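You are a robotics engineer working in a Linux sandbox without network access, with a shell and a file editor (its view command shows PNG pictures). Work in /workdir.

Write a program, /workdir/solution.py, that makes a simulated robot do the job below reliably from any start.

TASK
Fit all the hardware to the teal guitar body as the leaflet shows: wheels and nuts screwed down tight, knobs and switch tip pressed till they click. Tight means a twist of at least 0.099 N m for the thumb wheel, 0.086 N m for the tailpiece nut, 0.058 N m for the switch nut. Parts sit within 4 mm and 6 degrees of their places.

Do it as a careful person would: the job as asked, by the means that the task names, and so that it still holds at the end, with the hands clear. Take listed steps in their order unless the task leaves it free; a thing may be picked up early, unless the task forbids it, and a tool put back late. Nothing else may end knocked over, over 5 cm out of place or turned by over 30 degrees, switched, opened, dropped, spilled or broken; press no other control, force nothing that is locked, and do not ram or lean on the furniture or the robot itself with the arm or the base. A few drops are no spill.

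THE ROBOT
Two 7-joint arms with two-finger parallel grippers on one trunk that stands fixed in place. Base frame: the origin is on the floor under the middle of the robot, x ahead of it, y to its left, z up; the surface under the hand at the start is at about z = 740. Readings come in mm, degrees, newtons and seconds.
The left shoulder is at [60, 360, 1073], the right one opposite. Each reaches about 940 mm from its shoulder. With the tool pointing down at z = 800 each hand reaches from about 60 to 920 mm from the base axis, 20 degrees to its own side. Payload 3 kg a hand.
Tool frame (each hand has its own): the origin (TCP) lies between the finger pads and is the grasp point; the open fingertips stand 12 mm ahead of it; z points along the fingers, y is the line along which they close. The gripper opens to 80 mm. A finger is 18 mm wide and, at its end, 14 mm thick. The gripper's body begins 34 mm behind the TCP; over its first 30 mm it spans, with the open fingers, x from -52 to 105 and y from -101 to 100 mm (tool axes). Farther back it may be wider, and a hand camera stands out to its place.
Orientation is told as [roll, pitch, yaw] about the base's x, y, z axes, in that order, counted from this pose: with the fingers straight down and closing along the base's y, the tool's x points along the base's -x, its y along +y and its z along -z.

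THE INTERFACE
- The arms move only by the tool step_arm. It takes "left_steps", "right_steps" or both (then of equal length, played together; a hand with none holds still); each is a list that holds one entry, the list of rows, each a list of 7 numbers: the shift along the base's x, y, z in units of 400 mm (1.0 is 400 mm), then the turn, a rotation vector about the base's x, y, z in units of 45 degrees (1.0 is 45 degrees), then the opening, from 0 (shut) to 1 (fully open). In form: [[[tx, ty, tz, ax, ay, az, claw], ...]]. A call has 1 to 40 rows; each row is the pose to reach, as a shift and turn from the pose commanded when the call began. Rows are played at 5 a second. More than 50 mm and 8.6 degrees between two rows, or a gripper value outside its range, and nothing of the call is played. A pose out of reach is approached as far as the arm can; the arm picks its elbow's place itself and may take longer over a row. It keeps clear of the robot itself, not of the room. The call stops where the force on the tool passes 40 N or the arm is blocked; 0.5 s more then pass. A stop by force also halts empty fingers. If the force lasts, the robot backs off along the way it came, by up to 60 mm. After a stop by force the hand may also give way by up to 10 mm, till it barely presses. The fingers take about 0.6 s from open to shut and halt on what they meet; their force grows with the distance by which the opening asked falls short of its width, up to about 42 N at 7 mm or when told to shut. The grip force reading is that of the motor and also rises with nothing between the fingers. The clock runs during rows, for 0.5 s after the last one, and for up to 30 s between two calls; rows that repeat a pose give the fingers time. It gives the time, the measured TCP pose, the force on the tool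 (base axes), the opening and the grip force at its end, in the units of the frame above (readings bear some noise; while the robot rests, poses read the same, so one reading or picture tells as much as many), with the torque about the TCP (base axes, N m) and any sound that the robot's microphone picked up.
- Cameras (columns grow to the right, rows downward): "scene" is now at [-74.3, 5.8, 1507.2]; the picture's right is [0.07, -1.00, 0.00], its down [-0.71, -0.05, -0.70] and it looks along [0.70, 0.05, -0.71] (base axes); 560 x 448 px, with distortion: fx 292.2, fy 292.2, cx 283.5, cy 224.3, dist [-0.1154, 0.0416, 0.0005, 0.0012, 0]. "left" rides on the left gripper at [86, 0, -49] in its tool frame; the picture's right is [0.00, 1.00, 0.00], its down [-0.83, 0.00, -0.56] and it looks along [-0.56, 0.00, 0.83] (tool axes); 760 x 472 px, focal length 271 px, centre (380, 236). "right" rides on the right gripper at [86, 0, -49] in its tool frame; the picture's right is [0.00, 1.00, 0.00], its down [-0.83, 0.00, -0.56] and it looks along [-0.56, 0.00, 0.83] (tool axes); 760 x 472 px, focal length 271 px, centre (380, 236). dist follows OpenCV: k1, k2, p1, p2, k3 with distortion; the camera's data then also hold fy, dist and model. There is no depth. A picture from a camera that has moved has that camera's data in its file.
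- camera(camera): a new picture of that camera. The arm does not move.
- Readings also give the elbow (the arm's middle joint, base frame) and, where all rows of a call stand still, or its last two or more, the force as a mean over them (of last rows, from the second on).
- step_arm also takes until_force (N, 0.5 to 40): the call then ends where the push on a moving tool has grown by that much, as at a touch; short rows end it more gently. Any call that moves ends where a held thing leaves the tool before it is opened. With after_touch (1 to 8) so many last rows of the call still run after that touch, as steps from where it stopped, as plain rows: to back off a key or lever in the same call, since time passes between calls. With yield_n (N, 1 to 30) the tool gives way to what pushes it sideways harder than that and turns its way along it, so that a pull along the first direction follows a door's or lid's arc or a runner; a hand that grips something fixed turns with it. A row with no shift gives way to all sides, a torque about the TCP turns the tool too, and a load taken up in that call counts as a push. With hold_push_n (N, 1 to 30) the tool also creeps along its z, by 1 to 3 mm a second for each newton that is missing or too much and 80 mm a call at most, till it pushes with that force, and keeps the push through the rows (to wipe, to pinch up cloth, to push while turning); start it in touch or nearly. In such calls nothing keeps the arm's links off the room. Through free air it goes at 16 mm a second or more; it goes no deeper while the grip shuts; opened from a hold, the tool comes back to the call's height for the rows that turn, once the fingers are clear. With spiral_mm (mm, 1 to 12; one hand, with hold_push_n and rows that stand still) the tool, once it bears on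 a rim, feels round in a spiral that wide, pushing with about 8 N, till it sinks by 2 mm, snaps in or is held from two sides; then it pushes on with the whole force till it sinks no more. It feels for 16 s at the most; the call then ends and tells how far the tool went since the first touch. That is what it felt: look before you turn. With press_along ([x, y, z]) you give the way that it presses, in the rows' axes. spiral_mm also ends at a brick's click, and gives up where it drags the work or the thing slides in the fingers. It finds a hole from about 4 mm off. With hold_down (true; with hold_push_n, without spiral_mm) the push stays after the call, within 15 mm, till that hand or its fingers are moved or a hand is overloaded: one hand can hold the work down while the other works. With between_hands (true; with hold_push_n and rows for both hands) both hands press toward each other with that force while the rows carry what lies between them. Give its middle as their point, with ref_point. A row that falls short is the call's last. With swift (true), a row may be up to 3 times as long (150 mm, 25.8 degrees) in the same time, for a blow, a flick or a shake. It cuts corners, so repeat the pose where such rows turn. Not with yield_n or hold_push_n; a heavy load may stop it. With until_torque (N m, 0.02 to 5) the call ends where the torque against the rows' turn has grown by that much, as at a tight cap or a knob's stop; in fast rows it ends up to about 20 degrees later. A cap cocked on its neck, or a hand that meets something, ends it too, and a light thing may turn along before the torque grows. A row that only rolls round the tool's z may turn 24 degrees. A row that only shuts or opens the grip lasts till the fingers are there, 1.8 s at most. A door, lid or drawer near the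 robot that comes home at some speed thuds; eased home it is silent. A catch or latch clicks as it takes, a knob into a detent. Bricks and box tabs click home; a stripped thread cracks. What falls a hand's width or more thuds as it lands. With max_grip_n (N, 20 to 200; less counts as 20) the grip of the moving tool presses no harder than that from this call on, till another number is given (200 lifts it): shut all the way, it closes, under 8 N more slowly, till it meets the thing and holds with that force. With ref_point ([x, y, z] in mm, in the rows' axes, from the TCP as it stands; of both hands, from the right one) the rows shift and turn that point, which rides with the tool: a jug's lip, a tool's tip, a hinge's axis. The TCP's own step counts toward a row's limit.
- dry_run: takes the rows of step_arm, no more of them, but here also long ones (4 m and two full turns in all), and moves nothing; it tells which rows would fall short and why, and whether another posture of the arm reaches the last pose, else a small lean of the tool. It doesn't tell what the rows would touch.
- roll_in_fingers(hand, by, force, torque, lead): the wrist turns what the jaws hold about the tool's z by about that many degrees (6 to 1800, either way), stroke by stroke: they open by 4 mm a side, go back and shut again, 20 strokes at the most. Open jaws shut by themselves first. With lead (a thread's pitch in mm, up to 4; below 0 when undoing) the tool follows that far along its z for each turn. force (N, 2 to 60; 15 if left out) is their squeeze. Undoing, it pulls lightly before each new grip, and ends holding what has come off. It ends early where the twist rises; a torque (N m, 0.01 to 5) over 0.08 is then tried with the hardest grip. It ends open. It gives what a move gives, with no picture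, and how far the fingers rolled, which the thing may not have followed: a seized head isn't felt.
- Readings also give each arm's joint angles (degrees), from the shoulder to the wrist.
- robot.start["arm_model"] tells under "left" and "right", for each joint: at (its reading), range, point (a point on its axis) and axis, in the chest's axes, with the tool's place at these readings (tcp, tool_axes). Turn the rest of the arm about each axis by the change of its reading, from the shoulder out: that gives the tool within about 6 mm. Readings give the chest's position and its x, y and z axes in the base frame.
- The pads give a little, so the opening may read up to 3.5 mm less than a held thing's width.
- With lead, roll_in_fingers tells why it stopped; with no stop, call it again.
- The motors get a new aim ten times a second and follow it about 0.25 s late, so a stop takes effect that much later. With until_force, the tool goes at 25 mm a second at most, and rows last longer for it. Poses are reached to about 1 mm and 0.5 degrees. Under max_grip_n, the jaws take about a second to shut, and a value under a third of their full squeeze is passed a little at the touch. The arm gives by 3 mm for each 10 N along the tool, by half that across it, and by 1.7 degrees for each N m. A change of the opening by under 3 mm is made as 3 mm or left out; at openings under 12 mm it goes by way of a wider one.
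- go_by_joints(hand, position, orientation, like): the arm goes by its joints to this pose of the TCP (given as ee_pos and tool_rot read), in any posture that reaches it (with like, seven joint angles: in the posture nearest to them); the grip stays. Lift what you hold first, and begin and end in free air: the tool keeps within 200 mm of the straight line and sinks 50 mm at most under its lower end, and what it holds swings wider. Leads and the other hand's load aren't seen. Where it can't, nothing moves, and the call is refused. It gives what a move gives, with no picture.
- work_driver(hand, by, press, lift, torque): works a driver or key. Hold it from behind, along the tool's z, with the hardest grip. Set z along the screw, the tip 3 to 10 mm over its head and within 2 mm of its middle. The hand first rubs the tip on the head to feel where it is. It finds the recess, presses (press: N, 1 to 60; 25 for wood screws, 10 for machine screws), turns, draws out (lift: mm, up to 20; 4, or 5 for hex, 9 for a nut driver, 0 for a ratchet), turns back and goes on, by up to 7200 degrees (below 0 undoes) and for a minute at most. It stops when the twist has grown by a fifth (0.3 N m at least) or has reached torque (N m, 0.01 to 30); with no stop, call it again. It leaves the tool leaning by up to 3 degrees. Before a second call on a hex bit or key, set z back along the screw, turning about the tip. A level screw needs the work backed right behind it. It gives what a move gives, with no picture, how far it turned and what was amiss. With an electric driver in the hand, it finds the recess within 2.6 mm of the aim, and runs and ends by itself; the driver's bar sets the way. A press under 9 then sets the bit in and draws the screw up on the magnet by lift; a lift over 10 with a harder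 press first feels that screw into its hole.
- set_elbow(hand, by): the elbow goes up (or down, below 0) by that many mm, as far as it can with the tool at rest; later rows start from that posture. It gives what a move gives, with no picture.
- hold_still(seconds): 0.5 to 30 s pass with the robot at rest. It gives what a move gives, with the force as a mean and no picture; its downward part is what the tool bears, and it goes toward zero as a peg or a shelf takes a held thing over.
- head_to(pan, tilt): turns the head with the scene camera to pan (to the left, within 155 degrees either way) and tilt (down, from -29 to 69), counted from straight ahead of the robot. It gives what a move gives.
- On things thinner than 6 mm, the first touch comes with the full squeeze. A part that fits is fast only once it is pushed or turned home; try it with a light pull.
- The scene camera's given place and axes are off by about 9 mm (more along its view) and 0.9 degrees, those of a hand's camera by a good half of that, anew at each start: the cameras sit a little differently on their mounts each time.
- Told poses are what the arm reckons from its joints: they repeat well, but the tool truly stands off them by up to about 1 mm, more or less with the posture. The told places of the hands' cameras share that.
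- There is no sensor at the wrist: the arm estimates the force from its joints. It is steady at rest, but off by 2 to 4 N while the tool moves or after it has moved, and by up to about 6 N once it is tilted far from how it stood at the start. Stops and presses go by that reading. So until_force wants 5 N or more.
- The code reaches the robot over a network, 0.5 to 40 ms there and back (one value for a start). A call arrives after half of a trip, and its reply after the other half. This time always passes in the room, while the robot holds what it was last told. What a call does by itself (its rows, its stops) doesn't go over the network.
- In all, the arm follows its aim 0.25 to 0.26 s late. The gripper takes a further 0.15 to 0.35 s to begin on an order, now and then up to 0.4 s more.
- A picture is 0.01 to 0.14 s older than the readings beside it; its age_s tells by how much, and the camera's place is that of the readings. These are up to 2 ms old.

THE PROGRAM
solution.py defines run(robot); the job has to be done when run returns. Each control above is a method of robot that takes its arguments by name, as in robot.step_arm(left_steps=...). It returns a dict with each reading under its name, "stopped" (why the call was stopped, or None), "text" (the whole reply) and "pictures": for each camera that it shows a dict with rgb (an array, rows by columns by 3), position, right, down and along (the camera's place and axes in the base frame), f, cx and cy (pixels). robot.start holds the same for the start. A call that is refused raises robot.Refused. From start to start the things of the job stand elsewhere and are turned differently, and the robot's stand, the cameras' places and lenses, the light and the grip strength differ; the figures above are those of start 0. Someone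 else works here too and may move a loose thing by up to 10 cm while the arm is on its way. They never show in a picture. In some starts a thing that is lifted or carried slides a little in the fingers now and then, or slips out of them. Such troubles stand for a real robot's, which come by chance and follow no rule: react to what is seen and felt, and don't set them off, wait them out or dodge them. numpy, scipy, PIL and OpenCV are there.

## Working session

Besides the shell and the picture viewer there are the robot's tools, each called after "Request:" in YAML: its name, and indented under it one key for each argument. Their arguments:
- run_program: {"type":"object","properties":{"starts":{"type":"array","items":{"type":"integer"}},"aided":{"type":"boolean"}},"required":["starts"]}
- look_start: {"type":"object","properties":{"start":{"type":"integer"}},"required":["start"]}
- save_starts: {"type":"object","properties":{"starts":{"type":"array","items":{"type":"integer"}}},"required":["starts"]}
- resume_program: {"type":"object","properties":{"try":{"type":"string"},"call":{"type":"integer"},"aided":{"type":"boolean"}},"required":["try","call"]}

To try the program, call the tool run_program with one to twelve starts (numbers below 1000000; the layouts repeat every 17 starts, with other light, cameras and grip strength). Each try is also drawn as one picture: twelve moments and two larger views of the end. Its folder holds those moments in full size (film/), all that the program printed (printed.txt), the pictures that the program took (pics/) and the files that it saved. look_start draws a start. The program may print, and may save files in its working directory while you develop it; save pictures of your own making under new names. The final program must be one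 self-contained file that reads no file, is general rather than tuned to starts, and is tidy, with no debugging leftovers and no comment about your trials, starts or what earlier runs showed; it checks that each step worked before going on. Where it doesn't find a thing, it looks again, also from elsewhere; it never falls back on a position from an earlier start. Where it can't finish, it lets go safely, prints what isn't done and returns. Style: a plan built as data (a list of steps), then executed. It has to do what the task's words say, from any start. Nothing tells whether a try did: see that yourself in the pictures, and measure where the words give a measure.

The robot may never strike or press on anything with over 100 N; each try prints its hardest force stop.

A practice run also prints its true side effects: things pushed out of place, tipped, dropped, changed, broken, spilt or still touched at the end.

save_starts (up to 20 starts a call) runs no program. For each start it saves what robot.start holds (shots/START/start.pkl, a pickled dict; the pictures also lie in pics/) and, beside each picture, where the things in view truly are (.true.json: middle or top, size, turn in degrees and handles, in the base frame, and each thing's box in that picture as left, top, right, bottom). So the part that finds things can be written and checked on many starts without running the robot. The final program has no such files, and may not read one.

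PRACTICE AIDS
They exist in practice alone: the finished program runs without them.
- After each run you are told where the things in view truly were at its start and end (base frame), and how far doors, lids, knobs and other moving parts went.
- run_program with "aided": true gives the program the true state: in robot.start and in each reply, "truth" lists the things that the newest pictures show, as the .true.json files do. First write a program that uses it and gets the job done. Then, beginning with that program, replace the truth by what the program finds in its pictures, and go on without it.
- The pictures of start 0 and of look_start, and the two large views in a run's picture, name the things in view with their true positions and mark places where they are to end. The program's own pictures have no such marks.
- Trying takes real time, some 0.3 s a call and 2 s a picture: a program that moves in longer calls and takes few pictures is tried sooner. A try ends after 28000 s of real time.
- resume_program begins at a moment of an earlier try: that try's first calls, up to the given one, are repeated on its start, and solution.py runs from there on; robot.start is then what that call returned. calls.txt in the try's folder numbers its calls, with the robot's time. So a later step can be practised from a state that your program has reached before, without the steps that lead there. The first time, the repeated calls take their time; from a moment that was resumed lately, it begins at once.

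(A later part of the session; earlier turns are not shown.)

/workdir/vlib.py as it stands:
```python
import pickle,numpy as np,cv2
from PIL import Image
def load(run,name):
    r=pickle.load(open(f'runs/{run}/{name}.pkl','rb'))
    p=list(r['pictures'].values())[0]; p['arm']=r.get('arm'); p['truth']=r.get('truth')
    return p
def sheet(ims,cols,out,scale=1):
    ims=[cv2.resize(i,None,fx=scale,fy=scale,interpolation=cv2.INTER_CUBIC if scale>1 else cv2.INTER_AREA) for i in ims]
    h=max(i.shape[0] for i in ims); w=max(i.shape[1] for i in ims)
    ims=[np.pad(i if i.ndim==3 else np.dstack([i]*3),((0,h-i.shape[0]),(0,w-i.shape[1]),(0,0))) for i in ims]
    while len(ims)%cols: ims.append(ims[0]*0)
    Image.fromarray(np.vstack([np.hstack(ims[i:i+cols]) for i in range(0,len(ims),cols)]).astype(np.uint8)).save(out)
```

View /workdir/v/a.png

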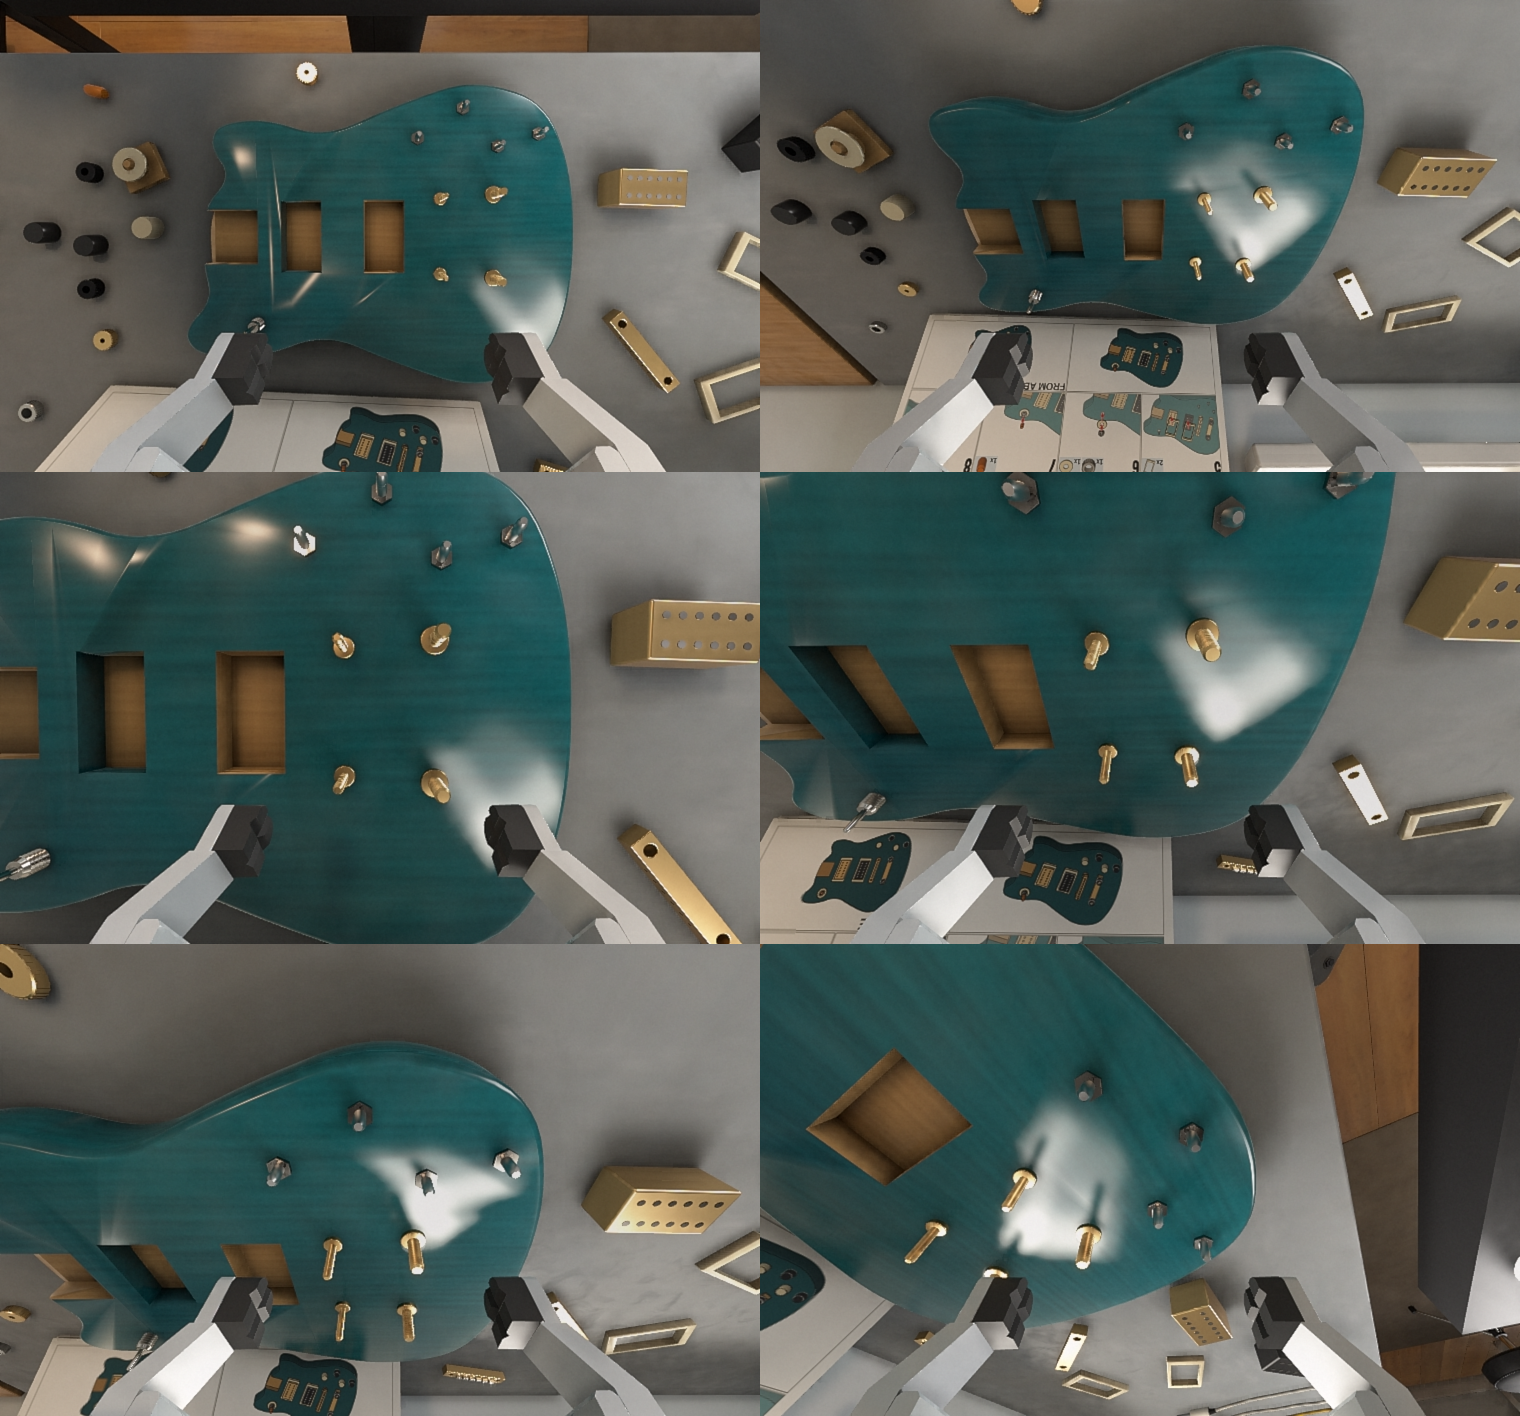

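View /workdir/v/b.png

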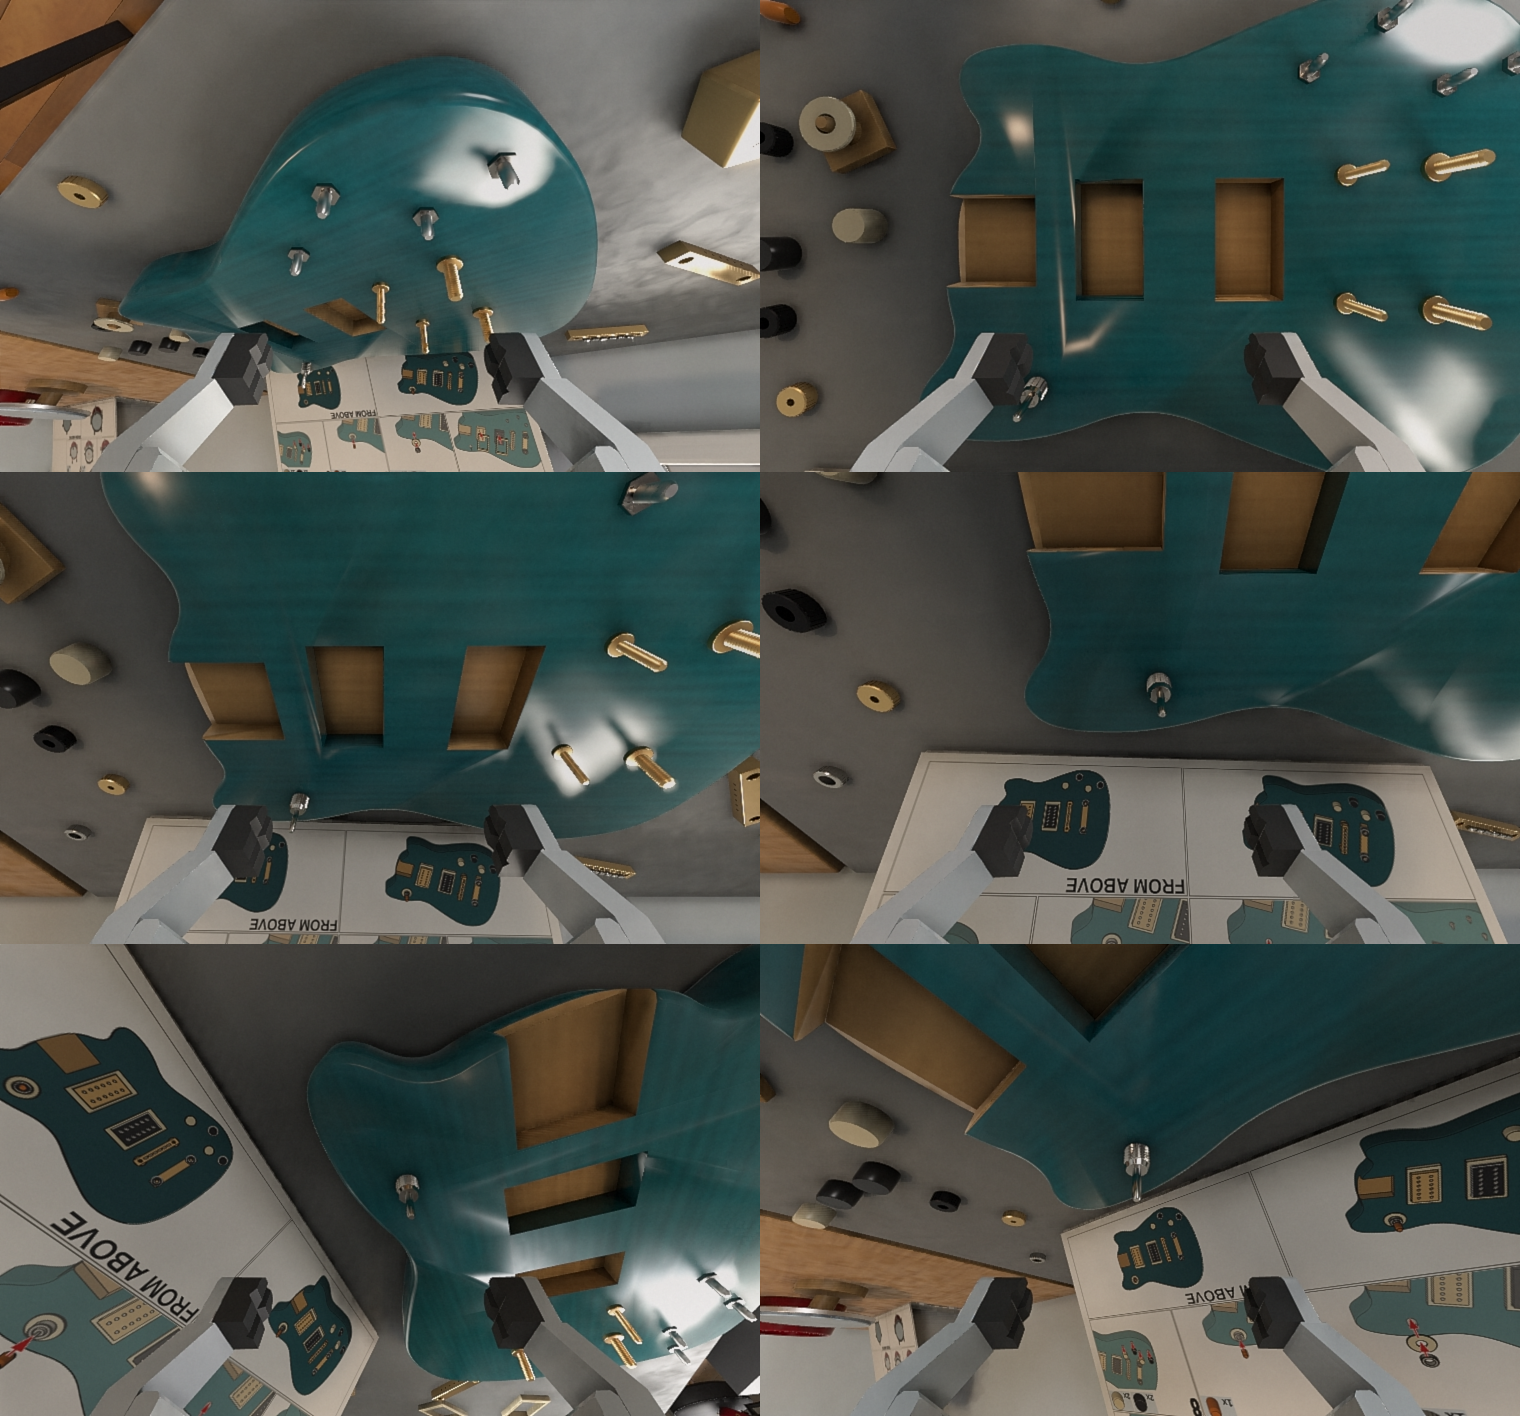

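```bash
cd /workdir; python3 - <<'E'
from vlib import *
sheet([load('005_start2',f's{k}')['rgb'][130:330,260:500] for k in (0,1,2,3,4,5,9,10,11,13,14,12,15,16,17)],3,'v/a.png',2)
sheet([load('005_start2',f'b{k}')['rgb'][130:350,250:510] for k in (0,1,2,3,4,5,6,7,8,12,13,14,15,16,17)],3,'v/b.png',1.8)
for t in load('005_start2','s16')['truth']+load('005_start2','s14')['truth']: 
    if 'switch' in t['name']: print(t)
E
```

```text
{'name': 'switch ring', 'centre': [383.0, -282.0, 759.0], 'size': [36.0, 36.0, 2.0], 'yaw': -66.0, 'tilt': 0, 'foot_top_z': [758.0, 760.0]}
{'name': 'switch ring', 'centre': [383.0, -282.0, 759.0], 'size': [36.0, 36.0, 2.0], 'yaw': -66.0, 'tilt': 0, 'foot_top_z': [758.0, 760.0]}
```

View /workdir/v/a.png

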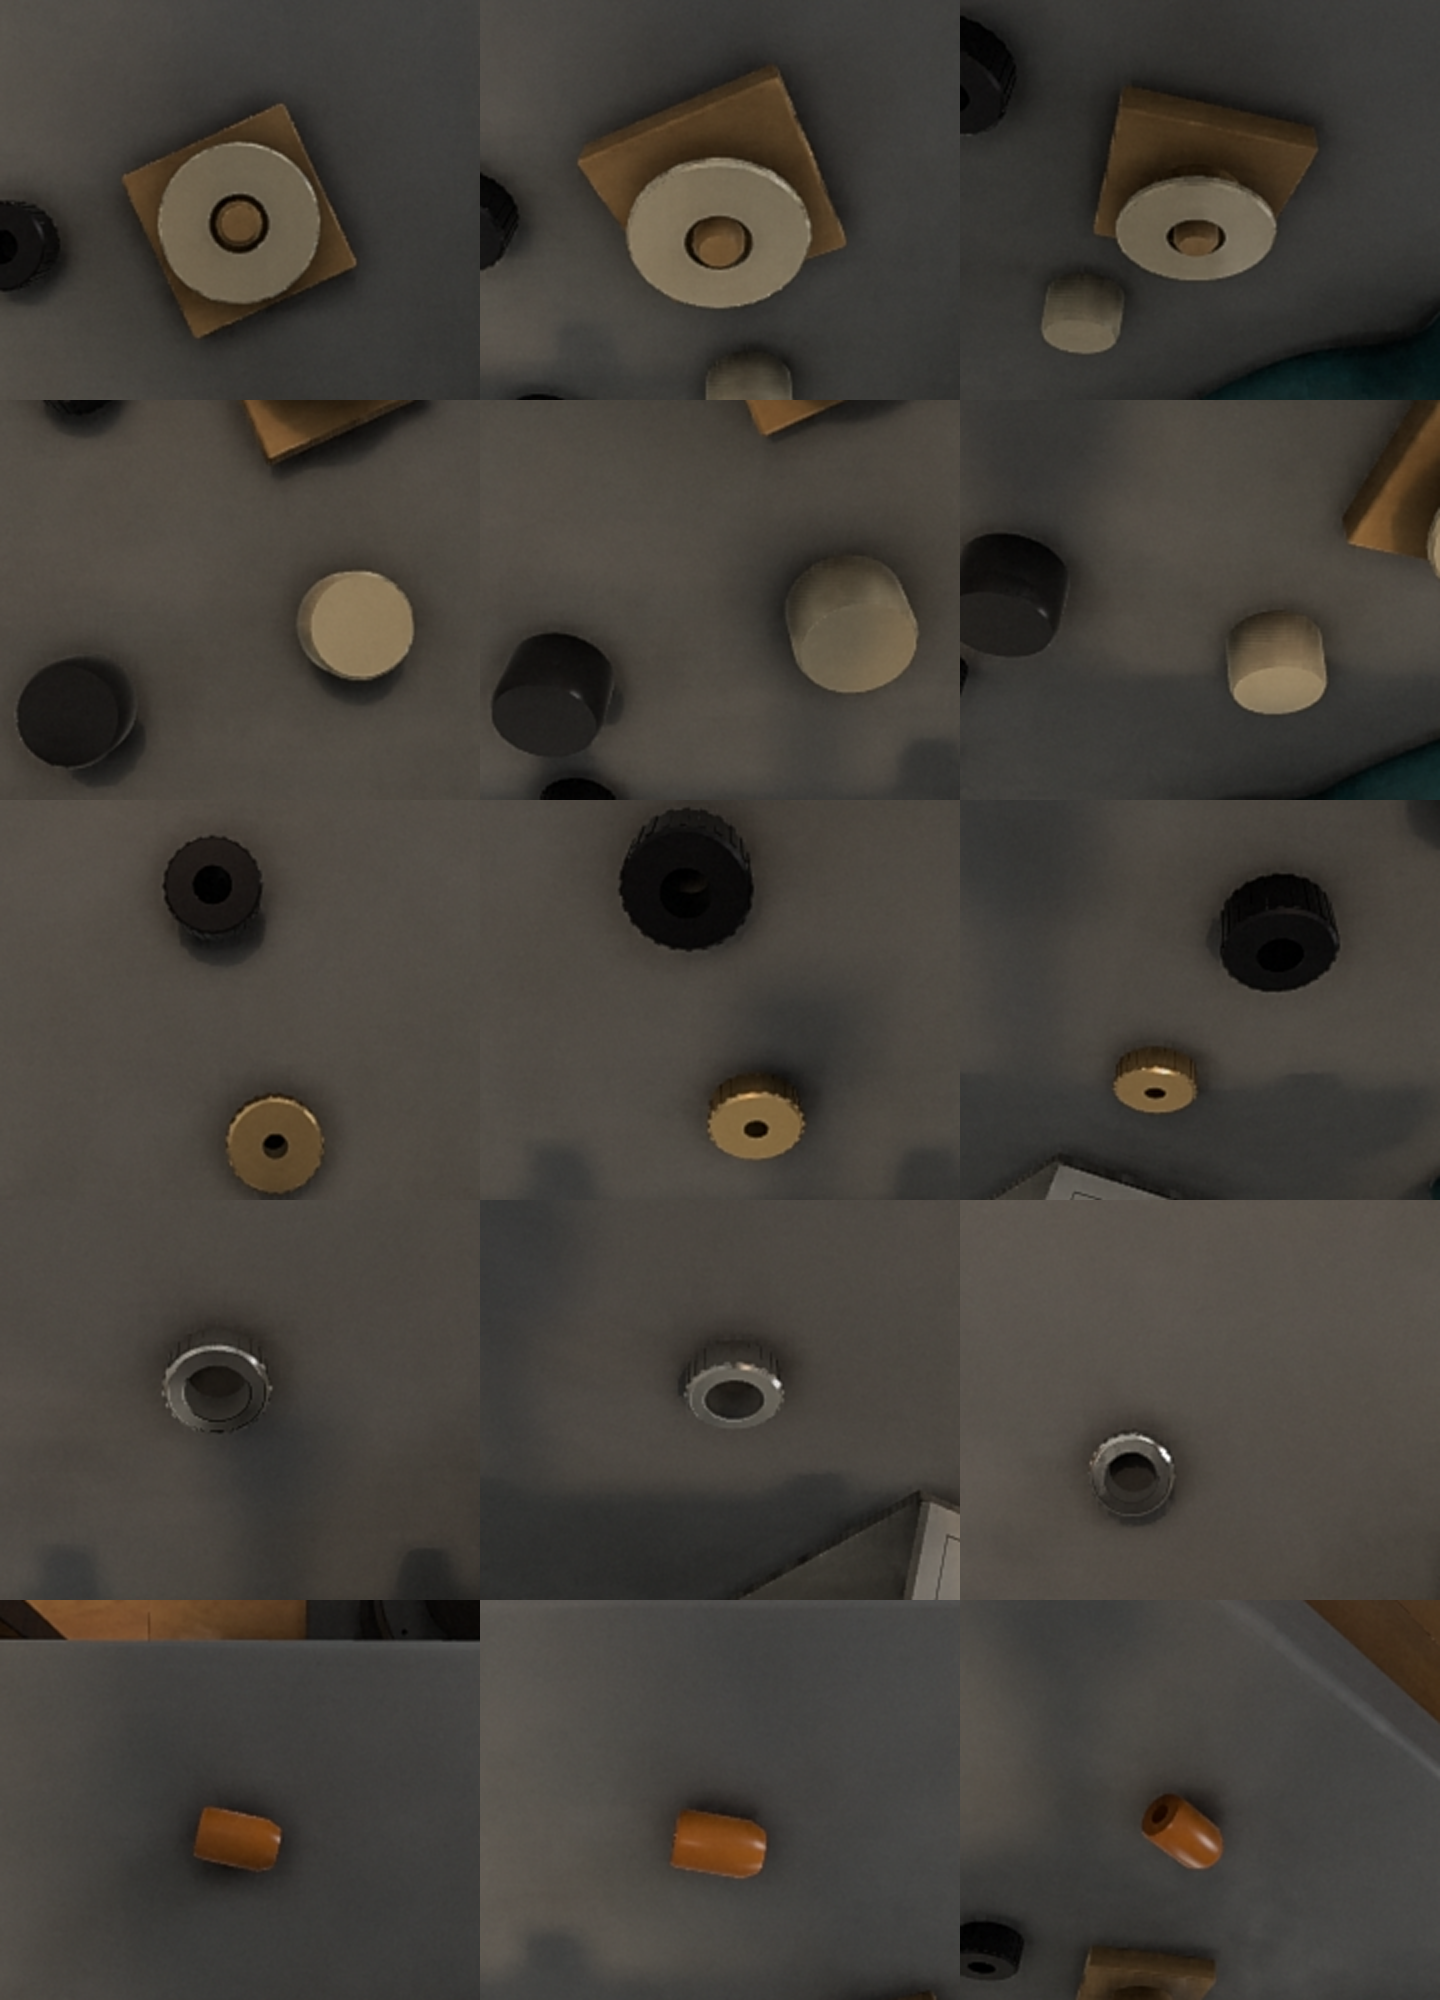

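View /workdir/v/b.png

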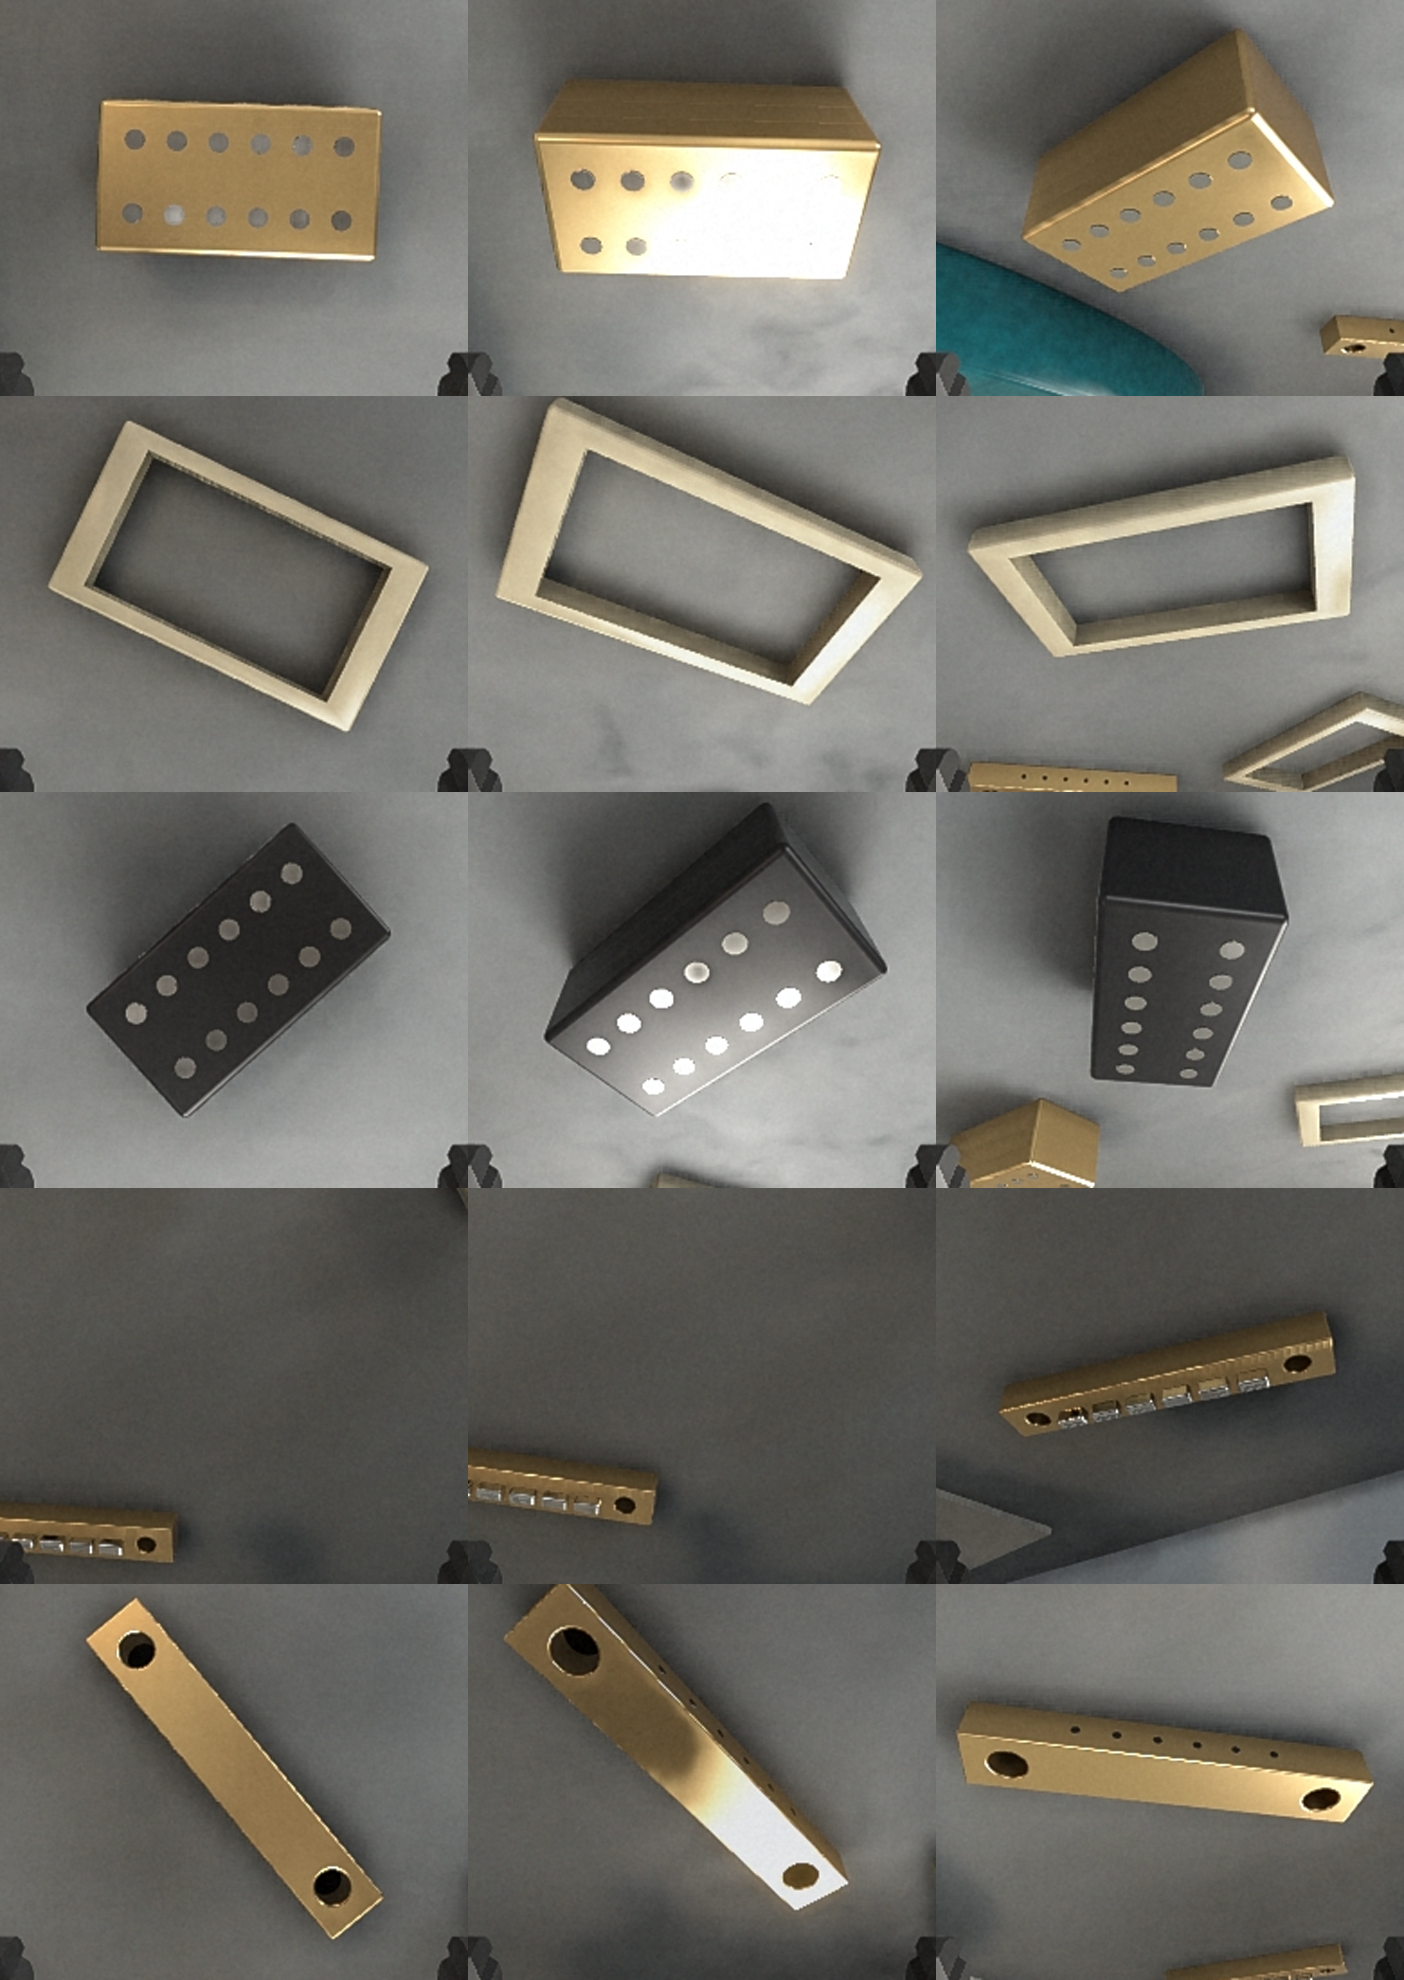

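```bash
cd /workdir; cat >> vlib.py <<'E'
def proj(p,X):
    d=np.asarray(X,float)-p['position']; z=d@p['along']; x=d@p['right']/z; y=d@p['down']/z
    if 'dist' in p:
        k1,k2,p1,p2,k3=p['dist']; r2=x*x+y*y; s=1+k1*r2+k2*r2*r2+k3*r2**3
        x,y=x*s+2*p1*x*y+p2*(r2+2*x*x), y*s+p1*(r2+2*y*y)+2*p2*x*y
    uv=np.stack([p['cx']+p['f']*x,p['cy']+p.get('fy',p['f'])*y],-1)
    uv[z<1]=-1e4
    return uv
def ray(p,u,v):
    K=np.array([[p['f'],0,p['cx']],[0,p.get('fy',p['f']),p['cy']],[0,0,1]])
    x,y=cv2.undistortPoints(np.array([[[u,v]]],float),K,p.get('dist',np.zeros(5)))[0,0]
    return p['along']+x*p['right']+y*p['down']
def hit(p,u,v,z):
    d=ray(p,u,v); return p['position']+d*(z-p['position'][2])/d[2]
def ortho(p,x0,x1,y0,y1,z,res):
    xs=np.arange(x1,x0,-res); ys=np.arange(y1,y0,-res)
    X,Y=np.meshgrid(xs,ys,indexing='ij'); uv=proj(p,np.stack([X,Y,X*0+z],-1)).astype(np.float32)
    return cv2.remap(p['rgb'],uv[...,0],uv[...,1],cv2.INTER_CUBIC)
def start(i): return pickle.load(open(f'shots/{i}/start.pkl','rb'))
E
python3 - <<'E'
from vlib import *
import json
ims=[]
for i in range(17):
    s=start(i); o=ortho(s['pictures']['scene'],150,1150,-700,800,740,4)
    for x in range(200,1150,100): cv2.line(o,(0,int((1150-x)/4)),(12,int((1150-x)/4)),(255,0,0),1)
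    for x in (400,1000): cv2.line(o,(0,int((1150-x)/4)),(375,int((1150-x)/4)),(255,0,0),1)
    cv2.line(o,(200,0),(200,250),(255,0,0),1)
    cv2.putText(o,str(i),(15,20),0,0.7,(255,0,0),2); ims.append(o)
    print(i,s['left_ee_pos'],s['right_ee_pos'],s['head pan, tilt'],s['pictures']['left']['f'],s['pictures']['right']['f'],s['pictures']['scene']['f'],s['chest position'])
sheet(ims[:16],4,'v/a.png')
E
```

```text
0 [615.1, 289.5, 1084.5] [500.7, -283.6, 1044.1] [3.7, 45.5] 270.6 270.6 292.2 [-0.0, -0.0, 1073.1]
1 [631.5, 197.7, 1029.1] [500.5, -214.9, 1056.6] [4.7, 46.9] 270.6 270.6 313.4 [-0.1, -0.2, 1072.8]
2 [514.0, 132.4, 1100.2] [548.4, -363.0, 992.4] [0.1, 53.3] 270.6 270.6 308.1 [-0.0, -0.1, 1072.9]
3 [501.6, 134.0, 1081.1] [477.7, -343.8, 1083.1] [-0.8, 49.4] 270.6 270.6 289.5 [-0.0, 0.0, 1073.1]
4 [607.1, 148.1, 1077.4] [479.1, -262.0, 1004.5] [2.8, 59.9] 270.6 270.6 309.4 [0.0, -0.0, 1073.0]
5 [521.0, 25.8, 1040.9] [525.7, -404.9, 1009.6] [-3.4, 54.2] 270.6 270.6 257.3 [-0.0, 0.2, 1072.9]
6 [660.8, 111.4, 1034.6] [412.5, -325.6, 1000.4] [-3.6, 58.0] 270.6 270.6 310.6 [0.0, 0.0, 1072.9]
7 [409.1, 34.5, 1093.7] [457.2, -294.6, 1048.2] [-1.3, 40.0] 270.6 270.6 258.8 [0.1, 0.0, 1073.0]
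8 [408.8, 37.2, 1099.5] [407.2, -380.1, 1062.0] [-0.7, 52.5] 270.6 270.6 252.7 [0.0, -0.1, 1073.0]
9 [515.2, 148.1, 1000.7] [434.0, -323.2, 1065.7] [1.5, 50.3] 270.6 270.6 294.9 [0.1, 0.0, 1073.1]
10 [594.4, 108.2, 1026.5] [473.7, -343.7, 1069.8] [-1.8, 49.9] 270.6 270.6 261.6 [-0.1, -0.2, 1073.1]
11 [604.1, 224.0, 1095.3] [639.3, -233.8, 1030.8] [8.5, 47.8] 270.6 270.6 236.8 [0.2, 0.0, 1073.0]
12 [603.7, 119.6, 993.0] [510.1, -269.3, 1015.0] [3.0, 50.3] 270.6 270.6 271.1 [0.0, -0.1, 1073.0]
13 [633.6, 30.0, 1097.9] [476.3, -380.9, 1072.7] [-2.6, 54.1] 270.6 270.6 253.0 [-0.0, 0.1, 1073.2]
14 [501.8, 114.5, 1048.8] [476.1, -285.5, 1057.7] [-1.9, 52.8] 270.6 270.6 279.8 [0.2, -0.0, 1072.9]
15 [409.3, 30.2, 1100.2] [454.5, -379.7, 1084.5] [-5.6, 47.5] 270.6 270.6 263.2 [-0.1, 0.1, 1073.1]
16 [669.0, 169.2, 1036.2] [542.8, -326.1, 1037.3] [-2.9, 51.6] 270.6 270.6 311.3 [-0.2, 0.1, 1073.1]
```

View /workdir/v/a.png

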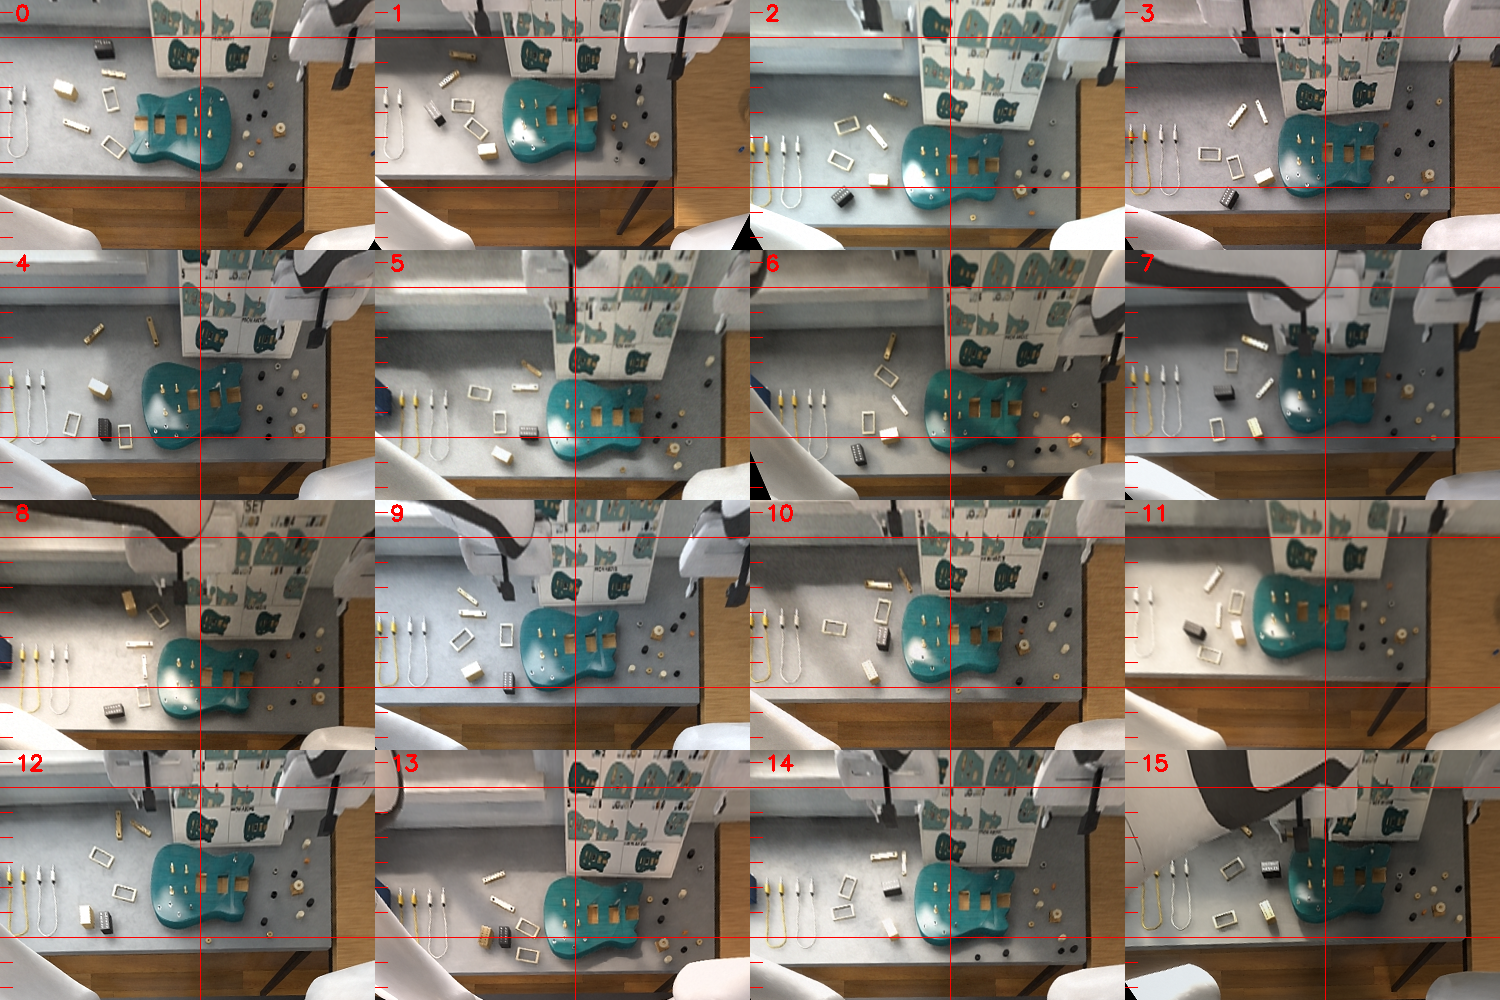

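```bash
cd /workdir
python3 - <<'E'
from vlib import *
ims=[]
for k,box in ((4,(310,560,-10,170)),(12,(330,610,-210,20))):
    p=load('005_start2',f'g{k}')
    x0,x1,y0,y1=box; res=0.33
    o=ortho(p,x0,x1,y0,y1,785,res)
    for x in range(x0-x0%20+20,x1,20): cv2.line(o,(0,int((x1-x)/res)),(8,int((x1-x)/res)),(255,255,0),1); cv2.putText(o,str(x),(10,int((x1-x)/res)+4),0,0.35,(255,255,0),1)
    for y in range(y0-y0%20+20,y1,20): cv2.line(o,(int((y1-y)/res),0),(int((y1-y)/res),8),(255,255,0),1); cv2.putText(o,str(y),(int((y1-y)/res)-10,20),0,0.35,(255,255,0),1)
    ims.append(o)
sheet(ims,2,'v/a.png')
E
```

```text
(no output)
```

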